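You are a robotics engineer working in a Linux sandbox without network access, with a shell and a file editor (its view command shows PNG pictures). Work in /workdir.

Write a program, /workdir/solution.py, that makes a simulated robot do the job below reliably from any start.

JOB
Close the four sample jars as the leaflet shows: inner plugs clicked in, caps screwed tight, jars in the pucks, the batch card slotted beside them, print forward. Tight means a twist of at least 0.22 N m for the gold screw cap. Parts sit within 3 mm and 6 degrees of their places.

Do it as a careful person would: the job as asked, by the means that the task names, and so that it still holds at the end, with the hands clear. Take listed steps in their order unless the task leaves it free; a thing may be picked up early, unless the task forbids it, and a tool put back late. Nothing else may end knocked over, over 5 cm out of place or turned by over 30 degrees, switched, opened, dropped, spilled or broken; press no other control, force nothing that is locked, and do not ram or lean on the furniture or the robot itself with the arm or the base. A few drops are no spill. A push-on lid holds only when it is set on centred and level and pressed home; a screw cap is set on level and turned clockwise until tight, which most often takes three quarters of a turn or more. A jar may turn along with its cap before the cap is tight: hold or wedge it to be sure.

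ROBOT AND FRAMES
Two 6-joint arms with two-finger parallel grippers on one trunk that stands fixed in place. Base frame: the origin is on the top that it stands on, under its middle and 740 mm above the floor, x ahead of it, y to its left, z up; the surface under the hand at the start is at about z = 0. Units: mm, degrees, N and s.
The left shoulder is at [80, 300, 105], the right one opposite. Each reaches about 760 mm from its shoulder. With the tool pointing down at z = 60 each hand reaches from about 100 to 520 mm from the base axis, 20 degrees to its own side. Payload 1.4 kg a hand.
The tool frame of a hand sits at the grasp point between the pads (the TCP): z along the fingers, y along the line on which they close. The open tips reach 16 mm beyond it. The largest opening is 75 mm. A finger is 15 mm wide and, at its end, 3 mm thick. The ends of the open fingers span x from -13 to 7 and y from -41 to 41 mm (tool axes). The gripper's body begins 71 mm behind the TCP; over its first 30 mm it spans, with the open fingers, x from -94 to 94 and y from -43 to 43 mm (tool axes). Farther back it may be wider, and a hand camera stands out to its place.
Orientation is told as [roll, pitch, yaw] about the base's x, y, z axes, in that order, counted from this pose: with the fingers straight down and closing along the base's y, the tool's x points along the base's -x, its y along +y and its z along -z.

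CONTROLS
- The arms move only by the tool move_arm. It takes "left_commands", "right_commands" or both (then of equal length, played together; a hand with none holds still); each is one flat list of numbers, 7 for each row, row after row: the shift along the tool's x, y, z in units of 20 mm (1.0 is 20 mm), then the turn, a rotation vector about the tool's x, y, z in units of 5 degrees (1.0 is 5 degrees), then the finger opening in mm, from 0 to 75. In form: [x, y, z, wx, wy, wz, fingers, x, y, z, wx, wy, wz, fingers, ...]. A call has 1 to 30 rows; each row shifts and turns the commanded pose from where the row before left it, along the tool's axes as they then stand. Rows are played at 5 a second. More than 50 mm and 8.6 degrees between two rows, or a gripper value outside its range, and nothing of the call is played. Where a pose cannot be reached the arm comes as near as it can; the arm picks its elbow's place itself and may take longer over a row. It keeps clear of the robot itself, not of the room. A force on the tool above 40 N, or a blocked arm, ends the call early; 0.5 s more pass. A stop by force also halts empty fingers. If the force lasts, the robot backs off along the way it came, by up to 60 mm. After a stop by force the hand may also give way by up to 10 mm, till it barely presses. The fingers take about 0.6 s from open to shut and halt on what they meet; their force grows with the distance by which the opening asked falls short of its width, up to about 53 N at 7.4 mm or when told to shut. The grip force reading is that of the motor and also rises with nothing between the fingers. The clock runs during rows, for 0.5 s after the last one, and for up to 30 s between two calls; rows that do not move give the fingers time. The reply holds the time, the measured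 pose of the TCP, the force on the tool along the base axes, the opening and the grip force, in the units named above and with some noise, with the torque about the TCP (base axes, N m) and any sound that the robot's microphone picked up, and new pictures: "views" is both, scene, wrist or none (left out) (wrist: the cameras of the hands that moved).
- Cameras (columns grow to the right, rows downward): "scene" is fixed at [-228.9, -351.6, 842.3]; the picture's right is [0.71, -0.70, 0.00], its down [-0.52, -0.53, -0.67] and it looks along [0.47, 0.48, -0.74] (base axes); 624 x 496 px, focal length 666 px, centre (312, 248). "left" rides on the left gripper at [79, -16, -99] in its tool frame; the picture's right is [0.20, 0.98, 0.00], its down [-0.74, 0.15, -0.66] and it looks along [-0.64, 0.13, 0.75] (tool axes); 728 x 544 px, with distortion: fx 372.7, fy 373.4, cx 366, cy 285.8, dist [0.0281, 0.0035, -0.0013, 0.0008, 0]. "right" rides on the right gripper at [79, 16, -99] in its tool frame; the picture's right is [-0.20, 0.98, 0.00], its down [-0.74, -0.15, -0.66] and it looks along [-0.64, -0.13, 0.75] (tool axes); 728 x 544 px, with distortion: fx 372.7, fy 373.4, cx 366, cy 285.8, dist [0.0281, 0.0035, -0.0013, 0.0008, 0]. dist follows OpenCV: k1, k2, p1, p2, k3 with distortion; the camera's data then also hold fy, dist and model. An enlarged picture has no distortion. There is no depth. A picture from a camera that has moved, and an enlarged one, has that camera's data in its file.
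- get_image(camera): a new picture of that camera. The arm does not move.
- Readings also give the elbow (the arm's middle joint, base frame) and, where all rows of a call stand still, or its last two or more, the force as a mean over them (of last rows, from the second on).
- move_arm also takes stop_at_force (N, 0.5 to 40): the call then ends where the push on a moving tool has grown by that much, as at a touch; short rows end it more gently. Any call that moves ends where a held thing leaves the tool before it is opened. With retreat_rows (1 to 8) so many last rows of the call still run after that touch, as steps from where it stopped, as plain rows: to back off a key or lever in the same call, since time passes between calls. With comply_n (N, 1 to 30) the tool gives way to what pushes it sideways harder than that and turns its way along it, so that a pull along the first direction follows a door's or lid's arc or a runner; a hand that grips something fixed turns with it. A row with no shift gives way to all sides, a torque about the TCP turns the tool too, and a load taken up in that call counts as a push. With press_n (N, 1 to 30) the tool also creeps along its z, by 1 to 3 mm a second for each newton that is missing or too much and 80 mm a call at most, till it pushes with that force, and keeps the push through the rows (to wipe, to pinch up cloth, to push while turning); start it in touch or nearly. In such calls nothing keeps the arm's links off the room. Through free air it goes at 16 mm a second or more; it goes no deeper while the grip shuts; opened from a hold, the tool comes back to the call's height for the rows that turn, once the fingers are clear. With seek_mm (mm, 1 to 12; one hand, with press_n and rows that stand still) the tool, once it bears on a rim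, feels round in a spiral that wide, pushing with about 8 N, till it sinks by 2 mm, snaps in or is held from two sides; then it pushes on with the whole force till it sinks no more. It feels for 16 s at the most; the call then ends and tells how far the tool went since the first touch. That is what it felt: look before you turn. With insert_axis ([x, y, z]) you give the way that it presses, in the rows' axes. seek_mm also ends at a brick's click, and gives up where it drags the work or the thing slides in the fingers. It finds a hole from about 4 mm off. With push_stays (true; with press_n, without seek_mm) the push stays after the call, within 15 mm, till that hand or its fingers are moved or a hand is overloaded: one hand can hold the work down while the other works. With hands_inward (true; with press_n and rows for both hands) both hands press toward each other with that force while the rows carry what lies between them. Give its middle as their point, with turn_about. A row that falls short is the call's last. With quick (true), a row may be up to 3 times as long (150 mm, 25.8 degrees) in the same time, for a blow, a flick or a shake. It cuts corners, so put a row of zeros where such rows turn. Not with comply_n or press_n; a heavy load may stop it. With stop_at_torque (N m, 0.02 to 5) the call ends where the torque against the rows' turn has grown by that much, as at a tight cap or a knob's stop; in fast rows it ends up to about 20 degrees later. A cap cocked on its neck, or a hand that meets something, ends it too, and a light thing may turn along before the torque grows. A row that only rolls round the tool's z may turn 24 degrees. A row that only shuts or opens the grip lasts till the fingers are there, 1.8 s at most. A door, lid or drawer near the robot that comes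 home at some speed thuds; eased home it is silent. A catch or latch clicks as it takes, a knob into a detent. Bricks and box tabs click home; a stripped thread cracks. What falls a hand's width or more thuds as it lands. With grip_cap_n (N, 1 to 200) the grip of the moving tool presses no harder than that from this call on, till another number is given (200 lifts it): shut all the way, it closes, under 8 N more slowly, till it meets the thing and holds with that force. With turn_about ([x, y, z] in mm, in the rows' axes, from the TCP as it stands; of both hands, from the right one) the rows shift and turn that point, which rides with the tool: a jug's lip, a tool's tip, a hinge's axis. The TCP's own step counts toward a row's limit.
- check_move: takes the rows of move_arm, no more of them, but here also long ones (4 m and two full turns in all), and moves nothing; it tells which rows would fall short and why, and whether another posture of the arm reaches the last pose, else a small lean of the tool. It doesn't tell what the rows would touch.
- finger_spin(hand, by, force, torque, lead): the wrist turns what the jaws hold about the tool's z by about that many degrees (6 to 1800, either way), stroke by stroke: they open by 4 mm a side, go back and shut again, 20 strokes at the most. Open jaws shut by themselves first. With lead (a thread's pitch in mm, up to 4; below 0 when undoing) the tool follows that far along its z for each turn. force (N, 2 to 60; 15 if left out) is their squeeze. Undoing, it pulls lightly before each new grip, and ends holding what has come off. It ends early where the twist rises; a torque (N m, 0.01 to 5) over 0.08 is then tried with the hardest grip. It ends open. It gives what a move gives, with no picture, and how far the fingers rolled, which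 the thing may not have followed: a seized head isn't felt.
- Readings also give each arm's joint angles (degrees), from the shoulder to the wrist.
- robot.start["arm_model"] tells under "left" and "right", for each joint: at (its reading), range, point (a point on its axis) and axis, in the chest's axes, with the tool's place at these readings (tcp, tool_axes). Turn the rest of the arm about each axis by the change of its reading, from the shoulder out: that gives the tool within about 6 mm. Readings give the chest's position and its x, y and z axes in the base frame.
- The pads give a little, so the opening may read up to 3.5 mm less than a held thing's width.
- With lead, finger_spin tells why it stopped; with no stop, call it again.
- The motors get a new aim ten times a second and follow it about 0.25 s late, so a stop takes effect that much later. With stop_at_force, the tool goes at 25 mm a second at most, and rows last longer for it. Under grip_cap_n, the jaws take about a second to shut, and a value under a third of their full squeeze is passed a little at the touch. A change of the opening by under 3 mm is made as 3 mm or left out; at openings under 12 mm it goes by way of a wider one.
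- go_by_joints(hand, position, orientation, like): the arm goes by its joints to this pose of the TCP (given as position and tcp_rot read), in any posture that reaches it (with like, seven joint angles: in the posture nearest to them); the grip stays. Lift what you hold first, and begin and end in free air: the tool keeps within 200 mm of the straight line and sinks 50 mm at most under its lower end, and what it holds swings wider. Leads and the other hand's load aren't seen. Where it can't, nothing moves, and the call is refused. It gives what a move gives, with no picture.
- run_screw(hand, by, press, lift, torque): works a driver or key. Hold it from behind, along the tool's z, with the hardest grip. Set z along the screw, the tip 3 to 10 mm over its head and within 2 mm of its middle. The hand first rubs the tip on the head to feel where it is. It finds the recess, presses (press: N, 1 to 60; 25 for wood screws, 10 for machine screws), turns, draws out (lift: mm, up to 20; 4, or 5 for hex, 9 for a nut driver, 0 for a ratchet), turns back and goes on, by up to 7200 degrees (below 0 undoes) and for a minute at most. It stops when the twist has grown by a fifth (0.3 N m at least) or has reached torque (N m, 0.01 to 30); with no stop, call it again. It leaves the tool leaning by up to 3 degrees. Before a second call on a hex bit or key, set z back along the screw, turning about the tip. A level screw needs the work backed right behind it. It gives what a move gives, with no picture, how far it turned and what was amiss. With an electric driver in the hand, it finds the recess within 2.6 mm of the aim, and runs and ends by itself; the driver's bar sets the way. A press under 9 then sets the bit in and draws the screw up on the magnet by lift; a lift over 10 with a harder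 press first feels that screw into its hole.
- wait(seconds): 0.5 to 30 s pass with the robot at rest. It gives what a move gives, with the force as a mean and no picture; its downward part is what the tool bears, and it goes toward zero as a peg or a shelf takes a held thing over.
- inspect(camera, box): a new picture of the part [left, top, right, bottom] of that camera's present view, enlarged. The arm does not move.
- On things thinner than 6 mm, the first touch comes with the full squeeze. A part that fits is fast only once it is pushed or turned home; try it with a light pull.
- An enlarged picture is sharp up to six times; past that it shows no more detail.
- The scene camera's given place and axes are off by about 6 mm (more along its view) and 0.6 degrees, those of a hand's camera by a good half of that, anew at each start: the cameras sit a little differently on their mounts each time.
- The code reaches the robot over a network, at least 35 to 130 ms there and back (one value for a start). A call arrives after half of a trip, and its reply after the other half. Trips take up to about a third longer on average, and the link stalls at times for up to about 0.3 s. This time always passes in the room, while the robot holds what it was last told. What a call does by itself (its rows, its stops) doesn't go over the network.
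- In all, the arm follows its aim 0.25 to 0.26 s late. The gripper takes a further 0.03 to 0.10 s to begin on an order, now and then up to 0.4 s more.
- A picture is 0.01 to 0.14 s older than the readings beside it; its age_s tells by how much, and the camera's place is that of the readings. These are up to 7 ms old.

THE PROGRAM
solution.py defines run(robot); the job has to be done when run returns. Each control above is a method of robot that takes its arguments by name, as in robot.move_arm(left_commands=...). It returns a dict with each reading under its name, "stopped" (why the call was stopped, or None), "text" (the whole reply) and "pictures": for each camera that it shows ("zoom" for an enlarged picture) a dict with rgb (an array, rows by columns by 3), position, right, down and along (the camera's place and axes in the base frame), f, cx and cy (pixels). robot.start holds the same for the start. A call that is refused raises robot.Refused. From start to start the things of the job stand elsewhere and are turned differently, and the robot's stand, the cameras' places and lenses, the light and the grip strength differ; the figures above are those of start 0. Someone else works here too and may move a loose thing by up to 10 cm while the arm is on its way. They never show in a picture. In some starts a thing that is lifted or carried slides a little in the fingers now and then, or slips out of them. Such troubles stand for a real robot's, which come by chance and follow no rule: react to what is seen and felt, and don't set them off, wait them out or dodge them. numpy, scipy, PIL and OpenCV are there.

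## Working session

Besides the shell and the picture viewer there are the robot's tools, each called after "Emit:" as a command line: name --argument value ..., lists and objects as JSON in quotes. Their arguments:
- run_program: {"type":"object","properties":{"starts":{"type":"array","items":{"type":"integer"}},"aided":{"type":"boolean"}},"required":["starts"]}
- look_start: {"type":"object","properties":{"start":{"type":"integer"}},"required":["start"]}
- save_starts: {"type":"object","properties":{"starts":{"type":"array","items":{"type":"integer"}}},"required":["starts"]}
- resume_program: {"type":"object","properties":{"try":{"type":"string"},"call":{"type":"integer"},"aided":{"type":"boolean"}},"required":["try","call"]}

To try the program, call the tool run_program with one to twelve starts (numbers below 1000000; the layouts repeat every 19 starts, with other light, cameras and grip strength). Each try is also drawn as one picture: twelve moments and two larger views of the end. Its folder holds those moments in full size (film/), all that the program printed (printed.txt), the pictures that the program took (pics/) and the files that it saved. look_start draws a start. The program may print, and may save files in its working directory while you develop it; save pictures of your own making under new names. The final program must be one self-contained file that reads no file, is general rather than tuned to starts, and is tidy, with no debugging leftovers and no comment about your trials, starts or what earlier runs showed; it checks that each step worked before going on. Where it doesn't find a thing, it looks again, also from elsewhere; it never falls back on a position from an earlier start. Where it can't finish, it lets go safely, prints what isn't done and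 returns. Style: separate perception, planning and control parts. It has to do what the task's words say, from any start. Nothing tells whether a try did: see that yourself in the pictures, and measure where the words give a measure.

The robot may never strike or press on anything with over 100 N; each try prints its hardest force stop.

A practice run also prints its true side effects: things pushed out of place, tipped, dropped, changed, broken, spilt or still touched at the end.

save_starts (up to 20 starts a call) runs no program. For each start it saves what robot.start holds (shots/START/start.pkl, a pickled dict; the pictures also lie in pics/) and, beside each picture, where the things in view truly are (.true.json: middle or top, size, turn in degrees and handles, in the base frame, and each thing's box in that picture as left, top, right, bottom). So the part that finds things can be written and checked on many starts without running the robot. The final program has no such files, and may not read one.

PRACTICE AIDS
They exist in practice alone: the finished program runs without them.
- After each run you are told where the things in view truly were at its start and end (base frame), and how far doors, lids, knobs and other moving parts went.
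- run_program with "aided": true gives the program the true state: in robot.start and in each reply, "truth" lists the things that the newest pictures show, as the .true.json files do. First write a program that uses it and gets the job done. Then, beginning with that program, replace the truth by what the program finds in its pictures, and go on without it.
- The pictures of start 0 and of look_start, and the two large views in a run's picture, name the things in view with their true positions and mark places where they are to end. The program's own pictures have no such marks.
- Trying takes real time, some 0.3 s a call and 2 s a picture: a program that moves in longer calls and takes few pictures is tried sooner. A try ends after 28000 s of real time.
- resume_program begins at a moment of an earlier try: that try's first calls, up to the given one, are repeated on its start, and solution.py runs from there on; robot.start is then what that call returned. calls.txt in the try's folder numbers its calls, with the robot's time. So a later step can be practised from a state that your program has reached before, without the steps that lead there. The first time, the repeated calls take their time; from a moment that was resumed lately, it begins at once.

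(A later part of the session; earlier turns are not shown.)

```bash
cd /workdir && cat src/70_arm.py src/50_scene.py
```

```text
# =============================================================================
# Control: one arm
# =============================================================================

class Trouble(Exception):
    """A step did not work out; the message says what was seen or felt."""


class Link:
    """The robot's controls, and the newest readings that came back from them."""

    def __init__(self, robot):
        self.robot, self.latest = robot, robot.start
        self.sounds = []

    def call(self, control, **arguments):
        try:
            reply = getattr(self.robot, control)(**arguments)
        except self.robot.Refused as refusal:
            raise Trouble(f"{control} was refused: {refusal}") from refusal
        if "left_position" in reply:
            self.latest = reply
        self.sounds += [line for line in reply["text"].splitlines() if line.startswith("heard")]
        return reply

    def heard(self, *sounds):
        """Whether one of these sounds was heard since this was last asked."""
        lines, self.sounds = self.sounds, []
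        return any(sound in line for sound in sounds for line in lines)


def rows_through(start, waypoints, opening, stride, swing):
    """Rows of move_arm that lead from one pose through others, in straight lines."""
    rows = []
    for target in waypoints:
        twist = twist_between(start, target)
        count = max(1, math.ceil(np.linalg.norm(twist[:3]) / stride), math.ceil(np.linalg.norm(twist[3:]) / swing))
        for k in range(count):
            shift = turn(twist[3:] * k / count).T @ twist[:3] / count
            rows.append([*(shift / 20.0), *(twist[3:] / count / 5.0), opening])
        start = target
    return rows


@dataclass
class Load:
    """What a hand holds, its pose in the tool's frame, and where it was taken from."""
    kind: Kind
    in_tool: np.ndarray
    origin: np.ndarray


class Arm:
    """Moves one hand to true poses, and takes its camera's pictures."""

    MOST_ROWS = 30
    MOST_NUDGE = 14.0
    STIFFNESS = np.array([80.0, 80.0, 80.0, 10.0, 10.0, 10.0])      # N m per radian

    def __init__(self, link, side):
        self.link, self.side = link, side
        self.kinematics = Kinematics(link.latest, side)
        self.calibration = Calibration(self.kinematics)
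        self.foot = self.kinematics.base
        self.aim = self.reading
        self.opening = WIDEST
        self.load = None
        self.lost = None        # the kind of part that has just slipped out
        self.parked = False
        self.tool_in_camera = inverse(View(link.latest["pictures"][side]).told_pose) @ self.reading

    # ---- readings

    def value(self, name):
        return self.link.latest[f"{self.side}_{name}"]

    @property
    def reading(self):
        angles = Rotation.from_euler("xyz", self.value("tcp_rot"), degrees=True)
        return pose(self.value("position"), angles.as_matrix() @ FINGERS_DOWN)

    @property
    def tool(self):
        return self.calibration.true_pose(self.reading)

    @property
    def width(self):
        return self.value("width")

    @property
    def held(self):
        """The pose of the part in the fingers."""
        return self.tool @ self.load.in_tool

    def stands_proud_of(self, place):
        """Whether the part in the fingers is not yet down at a place."""
        return self.held[2, 3] > place[2, 3] + self.load.kind.proud

    def twist_about(self, point):
        """The torque that resists a clockwise turn about the upright through a point (N m)."""
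        lever = (self.tool[:3, 3] - point) / 1000.0
        return (self.value("ft_torque") + np.cross(lever, self.value("force")))[2]

    # ---- what the arm can do

    def margin(self, tool):
        """Degrees that the joints keep from their limits with the hand at a true pose."""
        return self.calibration.posture_for(tool)[1]

    def could_follow(self, tools):
        """Ask the robot whether the hand can pass through these poses without meeting the robot itself."""
        tools = tools[::-math.ceil(len(tools) / 20)][:0:-1] + tools[-3:]
        rows = rows_through(self.aim, [self.calibration.reading_for(tool) for tool in tools], self.opening, 1e3, 180.0)
        return "fall short" not in self._send("check_move", rows)["text"]

    def loaded(self, reading, force, torque=(0, 0, 0)):
        """The command under which the soft joints, held at a reading, exert a force and torque."""
        angles = self.kinematics.solve(reading)[0]
        tool, points, axes = self.kinematics.chain(angles)
        moments = ((np.cross(tool[:3, 3] - points, force) / 1000.0 + torque) * axes).sum(1)
        return self.kinematics.chain(angles + np.degrees(moments / self.STIFFNESS))[0]

    # ---- moves

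    def _send(self, control, rows, **options):
        return self.link.call(control, **{f"{self.side}_commands": [float(n) for row in rows for n in row]}, **options)

    def _play(self, waypoints, stride=40.0, rest=0, **options):
        """Command the readings to pass through these poses; raises Trouble if they do not get through."""
        rows = rows_through(self.aim, waypoints, self.opening, stride, 8.0) + [[0] * 6 + [self.opening]] * rest
        for first in range(0, len(rows), self.MOST_ROWS):
            reply = self._send("move_arm", rows[first:first + self.MOST_ROWS], **options)
            self.calibration.moved_to(self.reading)
            stopped = reply["stopped"] or ("could not reach a pose" if "as far as the arm can" in reply["text"] else "")
            if self.load and ("left the tool" in stopped or self.width < self.load.kind.grip_width / 4):
                self.lost, self.load = self.load.kind, None
                stopped = f"lost the {self.lost.name}"
            if stopped:
                self.aim = self.reading
                raise Trouble(f"the {self.side} arm {stopped}")
        self.aim = waypoints[-1] if waypoints else self.aim

    def move(self, *tools, **options):
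        """Straight lines through true poses."""
        self._play([self.calibration.reading_for(tool) for tool in tools], **options)

    def push(self, tools, force, **options):
        """Pass through true poses while exerting a force."""
        self._play([self.loaded(self.calibration.reading_for(tool), force) for tool in tools], **options)

    def settle(self, tool, within=0.9):
        """In free air, nudge the aim until friction leaves the hand at a true pose, and go on from there."""
        target, first_aim = self.calibration.reading_for(tool), self.aim
        for _ in range(6):
            if max(distance_and_angle(self.reading, target)) < within:
                break
            nudged = self.aim @ twist_pose(0.55 * twist_between(self.reading, target))
            if distance_and_angle(first_aim, nudged)[0] > self.MOST_NUDGE:
                self._play([first_aim])
                raise Trouble(f"something is in the way of the {self.side} hand")
            self._play([nudged])
        self.aim = target

    def set_fingers(self, opening, force=None):
        self.opening = opening
        self._play([], rest=2, **({"grip_cap_n": force} if force else {}))

    # ---- the hand's camera

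    def look(self):
        picture = self.link.call("get_image", camera=self.side)["pictures"][self.side]
        return HandView(picture, self.calibration, self.reading, self.tool_in_camera, self.width)

    def find_fingers(self, view):
        """Learn from a picture of the open fingers how the camera sits on the hand."""
        outline = fingers_outline(self.width)
        fitter = EdgeFitter(view, lambda eye: outline)
        first = fitter.search(self.tool_in_camera, (9, 9, 9), 1.0)
        fit = fitter.refine(self.tool_in_camera, spread(4, 4, 4, 0.3, 0.3, 0.3), first)
        if fit.good(0.6, 60):
            self.tool_in_camera = fit.in_camera
        return fit.good(0.6, 60)


# ------------------------------------------------------------ what is where

# What a fit cannot tell of a thing's pose. A loose thing may stand anywhere, but stands upright.
RACK_ERROR = (0.15, 0.15, 0.25, 0.1, 0.1, 0.05)
STANDING_ERROR = (1e3, 1e3, 0.6, 0.8, 0.8, 1e3)
CARD_ERROR = (1e3, 1e3, 0.8, 2.0, 1e3, 1e3)


def cylinders_around(kind, part):
    """Upright cylinders (x, y, radius, top) that hold a part."""
    top = part[2, 3] + kind.height
    if kind is CARD:
        return [(*apply(part, [0, y, 0])[:2], 5.0, top) for y in range(-27, 28, 6)]
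    return [(*part[:2, 3], kind.radius, top)]


def cylinders_under(kind, part):
    """The same for what a part is laid out on: the card's stand, a plug's corner of its board."""
    if kind is CARD:
        return [(*apply(part, [0, y, 0])[:2], 25.0, STAND_HEIGHT) for y in (-24, 0, 24)]
    return [(*part[:2, 3], 47.0, PEDESTAL_HEIGHT)] if part[2, 3] == PEDESTAL_HEIGHT else []


class Scene:
    """The rack, what has been put into it, and the loose things around it."""

    def __init__(self):
        self.rack = None
        self.things = []
        self.seated = []        # (kind, index of its place in the rack)
        self.emptied = []       # cylinders around the stands that parts were taken from

    def of_kind(self, kind):
        return [thing for thing in self.things if thing.kind is kind]

    def unaccounted(self, kind):
        return kind.count - len(self.of_kind(kind)) - sum(each is kind for each, _ in self.seated)

    def seat(self, kind, index):
        """Where a part belongs; the card's print then faces the rack's front."""
        return self.rack @ pose((SLOT if kind is CARD else PUCKS[index]) + kind.seat * UP)

    def on_rack(self, point, border=0.0):
        x, y, _ = apply(inverse(self.rack), point)
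        return abs(x) < RACK_HALF_WIDTH + border and RACK_ENDS[0] - border < y < RACK_ENDS[1] + border

    def obstacles(self, but=None):
        """Upright cylinders (x, y, radius, top) around everything, except what stands at one place."""
        groups = [(thing.position, cylinders_around(thing.kind, thing.pose) + cylinders_under(thing.kind, thing.pose))
                  for thing in self.things]
        groups += [(self.seat(*each)[:3, 3], cylinders_around(each[0], raised(self.seat(*each), 2.0))) for each in self.seated]
        groups += [(cylinder[:2], [cylinder]) for cylinder in self.emptied]
        if self.rack is not None:
            groups += [(centre, [(*centre[:2], 44.0, PUCK_TOP)]) for centre in apply(self.rack, PUCKS)]
            block = apply(self.rack, [SLOT + [0, y, 0] for y in range(-28, 29, 14)])
            groups.append((block[2], [(x, y, 10.0, SLOT_TOP) for x, y, _ in block]))
        kept = [cylinder for centre, group in groups if but is None or gap(centre, but) > 20.0 for cylinder in group]
        return np.array(kept).reshape(-1, 4)

    # ---- the rack as the landmark of both hands

    def acquire(self, view):
        """Search the whole picture for the rack; its first sighting fixes the world's frame."""
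        fit = find_rack(view)
        if fit and self.rack is None:
            seen = view.pose @ fit.in_camera
            upright = turn_vector(levelled(seen, 0.0)[:3, :3] @ seen[:3, :3].T)
            self.rack = levelled(turned_about(seen, view.tool[:3, 3], upright), 0.0)
        if fit:
            view.trust(fit, self.rack, RACK_ERROR)
        return fit is not None

    def locate(self, view, in_the_way=()):
        """Correct an arm's calibration by the part of the rack that its camera sees."""
        cylinders = [(*PUCKS[index][:2], CAP_RADIUS + 1, PUCK_FLOOR + 1, kind.seat + kind.height + 2)
                     for kind, index in self.seated if kind is not CARD]
        for thing in [*self.things, *in_the_way]:
            part = inverse(self.rack) @ thing.pose
            cylinders += [(x, y, radius + 2, part[2, 3] - 2, top + 2) for x, y, radius, top in cylinders_around(thing.kind, part)]
        middle = apply(inverse(self.rack), view.tool[:3, 3])
        focus = min(PUCKS + [SLOT], key=lambda place: gap(place, middle)) + PUCK_TOP * UP
        fit = view.measure(lambda eye: rack_outline(eye, cylinders), self.rack, (0.5, 0.5, 0.5, 0.2, 0.2, 0.2), focus)
        if fit.good(0.6, 70) or fit.good(0.7, 35):
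            view.trust(fit, self.rack, RACK_ERROR, focus)

    # ---- loose things

    def take_in(self, view):
        """Note the loose things that a picture shows."""
        area, seen = area_around(view.pose[:3, 3], 450.0), []
        for kind in KINDS:
            if sum(each is kind for each, _ in self.seated) == kind.count:
                continue
            if kind is CARD:
                seen += find_card(view, area)
            else:
                seen += [thing for height in {kind.stands_at, 0.0} for thing in find_round_parts(view, kind, area, height)]
        self.things = distinct(self.things + [thing for thing in seen if not self.on_rack(thing.position)])

    def confirm(self, view, thing):
        """Measure a thing from close by; tells whether it is still about where it was."""
        card = thing.kind is CARD
        fit = view.measure(thing.kind.outline, thing.pose, (3, 3, 0.3, 0.2, 1.5, 4) if card else (3, 3, 0.3, 0.2, 0.2, 0.01))
        if not fit.good(thing.kind.least_support - 0.1, 30):
            return False
        height = thing.position[2]
        view.trust(fit, levelled(view.pose @ fit.in_camera, height), CARD_ERROR if card else STANDING_ERROR)
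        thing.pose = levelled(view.pose @ fit.in_camera, height)
        return True

    def measure_seated(self, view, kind, index):
        """The pose of the part that lies at or about a place in the rack, or None if none shows there."""
        yaw = 2.0 if kind is CARD else 0.01
        snug, loose = (view.measure(kind.outline, self.seat(kind, index), (*[shift] * 3, tilt, tilt, yaw))
                       for shift, tilt in ((0.8, 1.0), (3.0, 6.0)))
        fit = loose if loose.count > 1.08 * snug.count else snug
        return view.pose @ fit.in_camera if fit.good(kind.least_support - 0.1, 30) else None

    def lies_well(self, part, kind, index):
        """Whether a measured part is level and down at its place, as far as a picture can tell."""
        seat, (aside, above, tilt) = self.seat(kind, index), kind.seen_within
        return gap(part[:3, 3], seat[:3, 3]) < aside and part[2, 3] < seat[2, 3] + above and tilt_of(part) < tilt

    def take_away(self, thing):
        self.things.remove(thing)
        self.emptied += cylinders_under(thing.kind, thing.pose)
```

```bash
cd /workdir && cat src/30_parts.py
```

```text
# ----------------------------------------------------------------- the parts
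# A part's frame has its origin in the middle of its underside, z up.

JAR_RADIUS, JAR_HEIGHT = 27.0, 41.0
PLUG_RADIUS, PLUG_HEIGHT, PLUG_FLOOR = 22.3, 7.0, 1.2
CAP_RADIUS, CAP_HEIGHT = 28.0, 21.0
PEDESTAL_HEIGHT = 20.0
CARD_WIDTH, CARD_HEIGHT, CARD_FOOT = 60.0, 70.0, 12.0
STAND_HEIGHT = 28.0

# The rack's frame: on the table under the middle of the four pucks, x away from its front.
PUCK_PITCH, PUCK_TOP, PUCK_FLOOR = 84.0, 41.0, 30.0
PUCKS = [np.array([0.0, (1.5 - k) * PUCK_PITCH, 0.0]) for k in range(4)]
SLOT, SLOT_TOP, SLOT_HALF = np.array([0.0, -212.0, 0.0]), 27.5, (7.5, 36.0)
PLATE_TOP, RACK_HALF_WIDTH, RACK_ENDS = 5.6, 45.5, (-271.5, 200.0)
STACK_TOP = 80.0

FINGER_TIP = 16.0


def jar_outline(eye):
    """The glass hardly shows, so this is the outline of the cream in it."""
    top = Outline.circle([0, 0, 31.2], 19.0)
    shoulder = Outline.circle([0, 0, 23.4], 22.35).clear_of(eye, [(0, 0, 19.5, 24, 31.2)])
    return Outline.joined([top, shoulder, Outline.circle([0, 0, 9.4], 22.3, -1).facing(eye, 0.35)])


def plug_outline(eye):
    return Outline.joined([Outline.circle([0, 0, PLUG_HEIGHT], PLUG_RADIUS).facing(eye, -1, -0.1),
                           Outline.circle([0, 0, 5.7], PLUG_RADIUS).facing(eye, 0.1),
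                           Outline.circle([0, 0, PLUG_HEIGHT], 17.4, 1, 56),
                           Outline.circle([0, 0, PLUG_HEIGHT], 4.2, -1, 16)])


def cap_outline(eye):
    return Outline.joined([Outline.circle([0, 0, CAP_HEIGHT], 24.3),
                           Outline.circle([0, 0, 20.3], 27.3).facing(eye, -1, 0.0),
                           Outline.circle([0, 0, 16.0], 27.45).facing(eye, 0.35)])


def held_cap_outline(eye):
    """Against a light background the rim shows poorly, so the edges of the gold are taken too."""
    return Outline.joined([cap_outline(eye), Outline.circle([0, 0, 16.9], 24.05).facing(eye, -1, -0.3),
                           Outline.circle([0, 0, 0], 27.3).facing(eye, 0.5)])


def card_outline(eye, lowest=24.0):
    """Top and side edges of the card's face (x is its normal), down to a height."""
    toward, half = (1.0 if eye[0] > 0 else -1.0), CARD_WIDTH / 2
    edges = [Outline.line([-toward, -half + 1, CARD_HEIGHT], [-toward, half - 1, CARD_HEIGHT], UP, spacing=1.5)]
    for side in (-1, 1):
        face = -toward if eye[1] * side > half else toward
        edges.append(Outline.line([face, side * half, lowest], [face, side * half, CARD_HEIGHT - 1], [0, side, 0], spacing=1.5))
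    return Outline.joined(edges)


def held_card_outline(eye):
    toward, half = (1.0 if eye[0] > 0 else -1.0), CARD_WIDTH / 2
    return Outline.joined([card_outline(eye, 0.0),
                           Outline.line([toward, -half + 1, 0], [toward, half - 1, 0], -UP, spacing=1.5)])


def rack_outline(eye, cylinders=()):
    edges = []
    for puck in PUCKS:
        edges += [Outline.circle(puck + PUCK_TOP * UP, 36.4), Outline.circle(puck + PUCK_TOP * UP, 29.55, count=48),
                  Outline.circle(puck + 39.0 * UP, 27.45)]
    for axis, side in ((0, -1), (0, 1), (1, -1)):
        outward, along = side * np.eye(3)[axis], np.eye(3)[1 - axis] * (SLOT_HALF[1 - axis] - 2)
        middle = SLOT + outward * SLOT_HALF[axis]
        middle[2] = PLATE_TOP if (eye - middle) @ outward > 0 else SLOT_TOP
        edges.append(Outline.line(middle - along, middle + along, outward, 1))
    across, end = RACK_HALF_WIDTH, RACK_ENDS[0]
    edges += [Outline.line([side * across, end + 3, PLATE_TOP], [side * across, end + 88, PLATE_TOP], [side, 0, 0], -1, 4.0)
              for side in (-1, 1)]
    edges.append(Outline.line([3 - across, end, PLATE_TOP], [across - 3, end, PLATE_TOP], [0, -1, 0], -1, 4.0))
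    return Outline.joined(edges).clear_of(eye, cylinders)


def fingers_outline(opening):
    """The fingers as their own hand's camera sees them, in the tool's frame."""
    edges = []
    for side in (-1, 1):
        def corner(x, thickness, z):
            return np.array([x, side * (opening / 2 + 0.55 + thickness), z])
        slope = [corner(-9.0, 0, 15), corner(-19.55, 0, 3), corner(-35.3, 0, -20)]
        back = [corner(4.65, 2.85, 14), corner(5.55, 6.85, -12.2), corner(6.35, 15.5, -35)]
        edges += [Outline.line(a, b, [-1, 0, 1], 1, 1.7) for a, b in zip(slope, slope[1:])]
        edges += [Outline.line(a, b, [0, side, 0], 1, 1.7) for a, b in zip(back, back[1:])]
        edges.append(Outline.line(corner(4.6, 0.4, FINGER_TIP), corner(4.6, 1.2, FINGER_TIP), UP, 1, 0.2))
    return Outline.joined(edges)


def hand_mask(view, tool_in_camera, opening):
    """The pixels that the hand covers in its own camera's picture, with a small margin."""
    sections = [(FINGER_TIP, 5, -8, 3.5), (-12, 6, -31, 7.5), (-42, 8, -52, 23), (-72, 8, -60, 30)]
    solids = [[(x, y, z) for x in (-60, 12) for y in np.arange(-70, 71, 20) for z in (-62, -80)]]
    for side in (-1, 1):
        for pair in zip(sections, sections[1:]):
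            solids.append([(x, side * (opening / 2 + y), z) for z, back, front, thickness in pair
                           for x, y in ((back, 0), (back, thickness), (front, 0))])
    mask = np.zeros(view.hidden.shape, np.uint8)
    for solid in solids:
        corners = view.pixels(apply(tool_in_camera, solid))
        cv2.fillConvexPoly(mask, cv2.convexHull(corners.round().astype(np.int32)), 1)
    return cv2.dilate(mask, np.ones((9, 9), np.uint8)) > 0


# ------------------------------------------------------------ finding things

WORK_AREA = (30.0, 680.0, -560.0, 760.0)
RACK_AREA = (240.0, 600.0, -420.0, 660.0)


def brightness(colours):
    return np.mean(colours, -1)


def warmth(colours):
    """How much redder than blue, on a log scale, so that a colour cast only shifts it."""
    return np.log((colours[..., 0] + 8.0) / (colours[..., 2] + 8.0))


class TopView:
    """A picture laid onto a level plane; rows run along x, columns along y."""

    def __init__(self, view, height, area, cell=1.5):
        self.cell = cell
        self.points = np.stack(np.meshgrid(np.arange(area[0], area[1], cell), np.arange(area[2], area[3], cell),
                                           [height], indexing="ij"), -1)[:, :, 0]
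        pixels = view.project(self.points).astype(np.float32)
        self.shown = view.shows(pixels)
        self.colour = cv2.GaussianBlur(cv2.remap(view.image, pixels, None, cv2.INTER_LINEAR), (0, 0), 0.6)

    def ring_response(self, rings):
        """How well each cell suits as the centre of these (radius, step) brightness edges."""
        grey = brightness(self.colour)
        slopes = np.stack([cv2.Sobel(grey, cv2.CV_32F, 0, 1), cv2.Sobel(grey, cv2.CV_32F, 1, 0)]) / 8
        slopes *= cv2.erode(self.shown.astype(np.uint8), np.ones((5, 5), np.uint8)) / (np.hypot(*slopes) + 3.0)
        half = int(max(radius for radius, _ in rings) / self.cell) + 4
        offsets = np.mgrid[-half:half + 1, -half:half + 1] * self.cell
        distance = np.hypot(*offsets) + 1e-6
        kernel = sum(step * np.exp(-0.5 * ((distance - radius) / 1.3) ** 2) for radius, step in rings)
        kernel /= np.abs(kernel).sum()
        return sum(cv2.filter2D(s, -1, kernel * o / distance, borderType=cv2.BORDER_CONSTANT)
                   for s, o in zip(slopes, offsets))

    def peaks(self, response, least, most):
        found = np.argwhere((response == maximum_filter(response, round(20 / self.cell))) & (response > least))
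        found = sorted(map(tuple, found), key=lambda cell: -response[cell])
        return [self.points[cell] for cell in found[:most]]


def ring_colours(view, part, radii, height):
    rings = [Outline.circle(height * UP, radius, count=32).points for radius in radii]
    return view.colours(apply(part, np.concatenate(rings)))


def looks_like_jar(view, part, table):
    cream = ring_colours(view, part, (6, 11, 16), 31.5)
    if len(cream) < 30:
        return False
    light = brightness(cream)
    return (0.1 < np.median(warmth(cream)) - warmth(table) < 0.6 and np.median(light) > 1.15 * brightness(table)
            and np.percentile(light, 10) > 0.7 * np.median(light))


def looks_like_plug(view, part, table):
    flange = ring_colours(view, part, (19.8,), PLUG_HEIGHT)
    return (len(flange) >= 10 and abs(np.median(warmth(flange)) - warmth(table) - 0.1) < 0.3
            and np.percentile(brightness(flange), 20) > 1.15 * brightness(table))


def looks_like_cap(view, part, table):
    top = ring_colours(view, part, (10, 16, 21), 18.0)
    wall = Outline.circle([0, 0, 0], CAP_RADIUS).facing(apply(inverse(part), view.pose[:3, 3]), 0.4).points
    side = view.colours(apply(part, np.concatenate([wall + z * UP for z in (5, 8, 11)])))
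    return any(len(gold) >= 15 and np.median(warmth(gold)) - warmth(table) > 0.45 for gold in (top, side))


@dataclass(frozen=True)
class Kind:
    """What is known of a kind of part. Heights over the table are those of its underside."""
    name: str
    count: int
    radius: float
    height: float
    stands_at: float        # where it is laid out
    seat: float             # where it ends up in the rack
    entry: float            # how far over its seat it may first touch
    lowered_to: float       # the height over its seat that the hand aims at to set it down
    proud: float            # how far over its seat it may be then
    play: float             # and how far aside
    seen_within: tuple      # how far aside, how high and how tilted it may seem when seated
    grip_width: float
    grip_opening: float
    grip_force: float
    tips_at: float          # height of the fingertips over its underside
    outline: object
    held_outline: object
    least_support: float
    slides_by: tuple = (2, 2, 3, 4, 4, 0.01)    # in the fingers, as deviations of a twist
    looks_right: object = None
    rings: tuple = ()       # (radius, step) of the edges in its top face
    ring_height: float = 0.0
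    first_turn: float = 0.0     # by which the hand that sets it in the rack turns it


JAR = Kind("jar", 4, JAR_RADIUS, JAR_HEIGHT, stands_at=0.0,
           seat=PUCK_FLOOR, entry=12.0, lowered_to=-3.5, proud=5.0, play=2.5, seen_within=(4.0, 6.0, 6.0),
           grip_width=54.0, grip_opening=75.0, grip_force=30.0, tips_at=16.0,
           outline=jar_outline, held_outline=jar_outline, least_support=0.65, looks_right=looks_like_jar,
           rings=((19.3, -1),), ring_height=31.2)
PLUG = Kind("plug", 4, PLUG_RADIUS, PLUG_HEIGHT, stands_at=PEDESTAL_HEIGHT,
            seat=66.5, entry=4.5, lowered_to=1.0, proud=6.0, play=2.2, seen_within=(2.5, 2.8, 3.0),
            grip_width=44.6, grip_opening=60.0, grip_force=15.0, tips_at=2.4,
            outline=plug_outline, held_outline=plug_outline, least_support=0.8, looks_right=looks_like_plug,
            rings=((22.5, -1), (17.0, 0.6)), ring_height=PLUG_HEIGHT)
CAP = Kind("cap", 4, CAP_RADIUS, CAP_HEIGHT, stands_at=0.0,
           seat=57.5, entry=16.5, lowered_to=-1.5, proud=5.5, play=2.8, seen_within=(3.5, 6.0, 4.0),
           grip_width=56.0, grip_opening=72.0, grip_force=40.0, tips_at=5.0,
           outline=cap_outline, held_outline=held_cap_outline, least_support=0.6, looks_right=looks_like_cap,
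           rings=((28.0, -1), (24.0, 0.5)), ring_height=CAP_HEIGHT, first_turn=60.0)
CARD = Kind("card", 1, 31.0, CARD_HEIGHT, stands_at=CARD_FOOT,
            seat=12.0, entry=15.5, lowered_to=-2.0, proud=4.0, play=3.5, seen_within=(3.0, 3.0, 6.0),
            grip_width=2.0, grip_opening=44.0, grip_force=25.0, tips_at=27.0,
            outline=card_outline, held_outline=held_card_outline, least_support=0.8,
            slides_by=(0.4, 2.5, 2.5, 4, 0.4, 0.4))
KINDS = (JAR, PLUG, CAP, CARD)


@dataclass(eq=False)
class Thing:
    """A loose part: its kind, where it stands, and how well it was seen there (0 to 1)."""
    kind: object
    pose: np.ndarray
    quality: float

    @property
    def position(self):
        return self.pose[:3, 3]


def table_colour(view):
    """The commonest colour of the work area, which is mostly bare table."""
    top = TopView(view, 0.0, WORK_AREA, 6.0)
    colours = top.colour[top.shown]
    if len(colours) < 20:
        return np.median(view.image.reshape(-1, 3), 0)
    features = np.c_[np.log(brightness(colours) + 8) / 0.25, warmth(colours) / 0.06]
    some = features[::max(1, len(features) // 150)]
    near = np.linalg.norm(features[:, None] - some, axis=2) < 1
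    return np.median(colours[near[:, near.sum(0).argmax()]], 0)


def distinct(things, apart=35.0):
    """Of things seen at one place, the best seen."""
    kept = []
    for thing in sorted(things, key=lambda t: -t.quality):
        if all(gap(thing.position, other.position) > apart for other in kept):
            kept.append(thing)
    return kept


def sighting_quality(view, fit):
    """Near things seen steeply from above are the best known; 0 for those too far off to trust."""
    way = view.pose[:3, 3] - (view.pose @ fit.in_camera)[:3, 3]
    distance = np.linalg.norm(way)
    return fit.support * (1 - distance / 1500) if distance < 520 and way[2] > 0.5 * distance else 0.0


def area_around(point, half):
    return (max(WORK_AREA[0], point[0] - half), min(WORK_AREA[1], point[0] + half),
            max(WORK_AREA[2], point[1] - half), min(WORK_AREA[3], point[1] + half))


def find_round_parts(view, kind, area, height, most=16):
    """All upright parts of a kind that stand at a height in an area of the picture."""
    table, fitter, things = table_colour(view), EdgeFitter(view, kind.outline), []
    top = TopView(view, height + kind.ring_height, area)
    for point in top.peaks(top.ring_response(kind.rings), 0.17, most):
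        guess = fitter.search(inverse(view.pose) @ pose([point[0], point[1], height]), (18, 18, 0), 1.5)
        fit = fitter.refine(guess, spread(3, 3, 1.0, 0.4, 0.4, 0.01), reaches=(4.0, 3.0, 2.0, 1.5))
        found = view.pose @ fit.in_camera
        if fit.good(kind.least_support, 45) and sighting_quality(view, fit) and kind.looks_right(view, found, table):
            things.append(Thing(kind, levelled(found, height), sighting_quality(view, fit)))
    return distinct(things)


def rack_candidate(view, table):
    """The best place for four rings in a row with the black slot at their right end, and its score."""
    top = TopView(view, PUCK_TOP, RACK_AREA, 3.0)
    rings = top.ring_response(((37.0, -1), (28.0, 1)))
    black = top.shown & (brightness(TopView(view, SLOT_TOP - 6, RACK_AREA, 3.0).colour) < 0.45 * brightness(table))
    black = cv2.blur(black.astype(np.float32), (17, 3))
    candidates = []
    for yaw in np.arange(-30.0, 30.1, 1.5):
        def seen_from_middle(field_, place):
            dx, dy, _ = turn([0, 0, yaw]) @ place / top.cell
            return cv2.warpAffine(field_, np.float32([[1, 0, -dy], [0, 1, -dx]]), field_.shape[::-1])
        score = sum(seen_from_middle(rings, puck) for puck in PUCKS) + 0.25 * seen_from_middle(black, SLOT)
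        cell = np.unravel_index(score.argmax(), score.shape)
        candidates.append((score[cell], pose(top.points[cell] * [1, 1, 0], turn([0, 0, yaw]))))
    return max(candidates, key=lambda c: c[0])


def find_rack(view):
    """The rack in the picture of a camera whose tilt is known only to several degrees."""
    table, tilted, guesses = table_colour(view), copy.copy(view), []
    for tilt in itertools.product(np.arange(-7.5, 7.6, 2.5), repeat=2):
        if math.hypot(*tilt) < 8.0:
            tilted.pose = turned_about(view.pose, view.pose[:3, 3], [*tilt, 0])
            score, rack = rack_candidate(tilted, table)
            guesses.append((score, inverse(tilted.pose) @ rack))
    fitter = EdgeFitter(view, rack_outline)
    fits = [fitter.refine(guess, spread(8, 8, 15, 3, 3, 3), reaches=(7.0, 5.0, 5.0, 4.0, 3.0, 2.0, 2.0, 1.5))
            for _, guess in sorted(guesses, key=lambda g: -g[0])[:4]]
    best = max(fits, key=lambda fit: fit.count)
    tops = view.pixels(apply(best.in_camera, np.array(PUCKS) + PUCK_TOP * UP))
    block = view.pixels(apply(best.in_camera, [SLOT + [4.5, y, SLOT_TOP - 4] for y in range(-24, 25, 6)]))
    block = view.sample(block[view.shows(block)])
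    if len(block) >= 4:
        in_step = np.median(brightness(block)) < 0.6 * brightness(table)
    else:
        in_step = view.shows(tops, border=20).all()
    return best if in_step and best.good(0.72, 300) else None


def yellowness(colours, table):
    """Above 1 for the card's yellow, about 0 for the table and the other grey things."""
    return warmth(colours) - warmth(table)


def find_card(view, area):
    """The card in its stand: the upright rectangle that best covers a yellow patch.

    Its x axis points from the face that bears the white bar code label to the plain one.
    """
    table = table_colour(view)
    yellow = (yellowness(view.image, table) > 0.9) & (view.image[..., 1] > 0.7 * view.image[..., 0]) & ~view.hidden
    black = brightness(view.image) < 0.5 * brightness(table)
    top = TopView(view, CARD_FOOT + 48, area, 2.0)
    pixels = np.clip(view.project(top.points), 0, view.size - 1).astype(int)
    patch = cv2.GaussianBlur((yellow[pixels[..., 1], pixels[..., 0]] & top.shown).astype(np.float32), (0, 0), 4.0)

    def grid(ys, zs):
        return np.array([[0, y, z] for y in ys for z in zs], float)
    face = grid(np.linspace(-27.5, 27.5, 9), np.linspace(44, 67, 5))
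    beside = np.r_[grid((-34, 34), np.linspace(26, 68, 7)), grid(np.linspace(-28, 28, 9), (76,))]
    stand = grid(np.linspace(-32, 32, 9), (0, 8))
    shifts = np.array([[x, y, 0] for x in range(-24, 25, 3) for y in range(-24, 25, 3)], float)

    def share(mask, points):
        pixels = view.project(points)
        shown = view.shows(pixels)
        index = np.clip(pixels, 0, view.size - 1).round().astype(int)
        return (mask[index[..., 1], index[..., 0]] & shown).sum(-1) / np.maximum(shown.sum(-1), 0.6 * shown.shape[-1])

    candidates = []
    for point in top.peaks(patch, 0.15, 10):
        places = shifts + [point[0], point[1], CARD_FOOT]
        for yaw in range(-90, 90, 6):
            at = [places[:, None] + points @ turn([0, 0, yaw]).T for points in (face, beside, stand)]
            score = share(yellow, at[0]) - share(yellow, at[1]) + share(black, at[2])
            candidates.append((score.max(), pose(places[score.argmax()], turn([0, 0, yaw]))))
    score, guess = max(candidates, key=lambda c: c[0], default=(0, None))
    if score < 1.15:
        return []
    fitter = EdgeFitter(view, card_outline)
    fit = fitter.refine(inverse(view.pose) @ guess, spread(4, 4, 0.5, 0.3, 0.5, 8), reaches=(7.0, 5.0, 4.0, 3.0, 2.0, 1.5))
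    if not fit.good(0.8, 60) or not sighting_quality(view, fit):
        return []
    found = levelled(view.pose @ fit.in_camera, CARD_FOOT)
    eye = apply(inverse(found), view.pose[:3, 3])
    if abs(eye[0]) < 0.25 * np.linalg.norm(eye):
        return []
    printed = share(~yellow & ~view.hidden, apply(found, grid(range(-16, 17, 2), (26, 28, 30)))) > 0.3
    if printed != (eye[0] < 0):
        found = found @ pose(rotation=turn([0, 0, 180]))
    return [Thing(CARD, found, sighting_quality(view, fit))]
```

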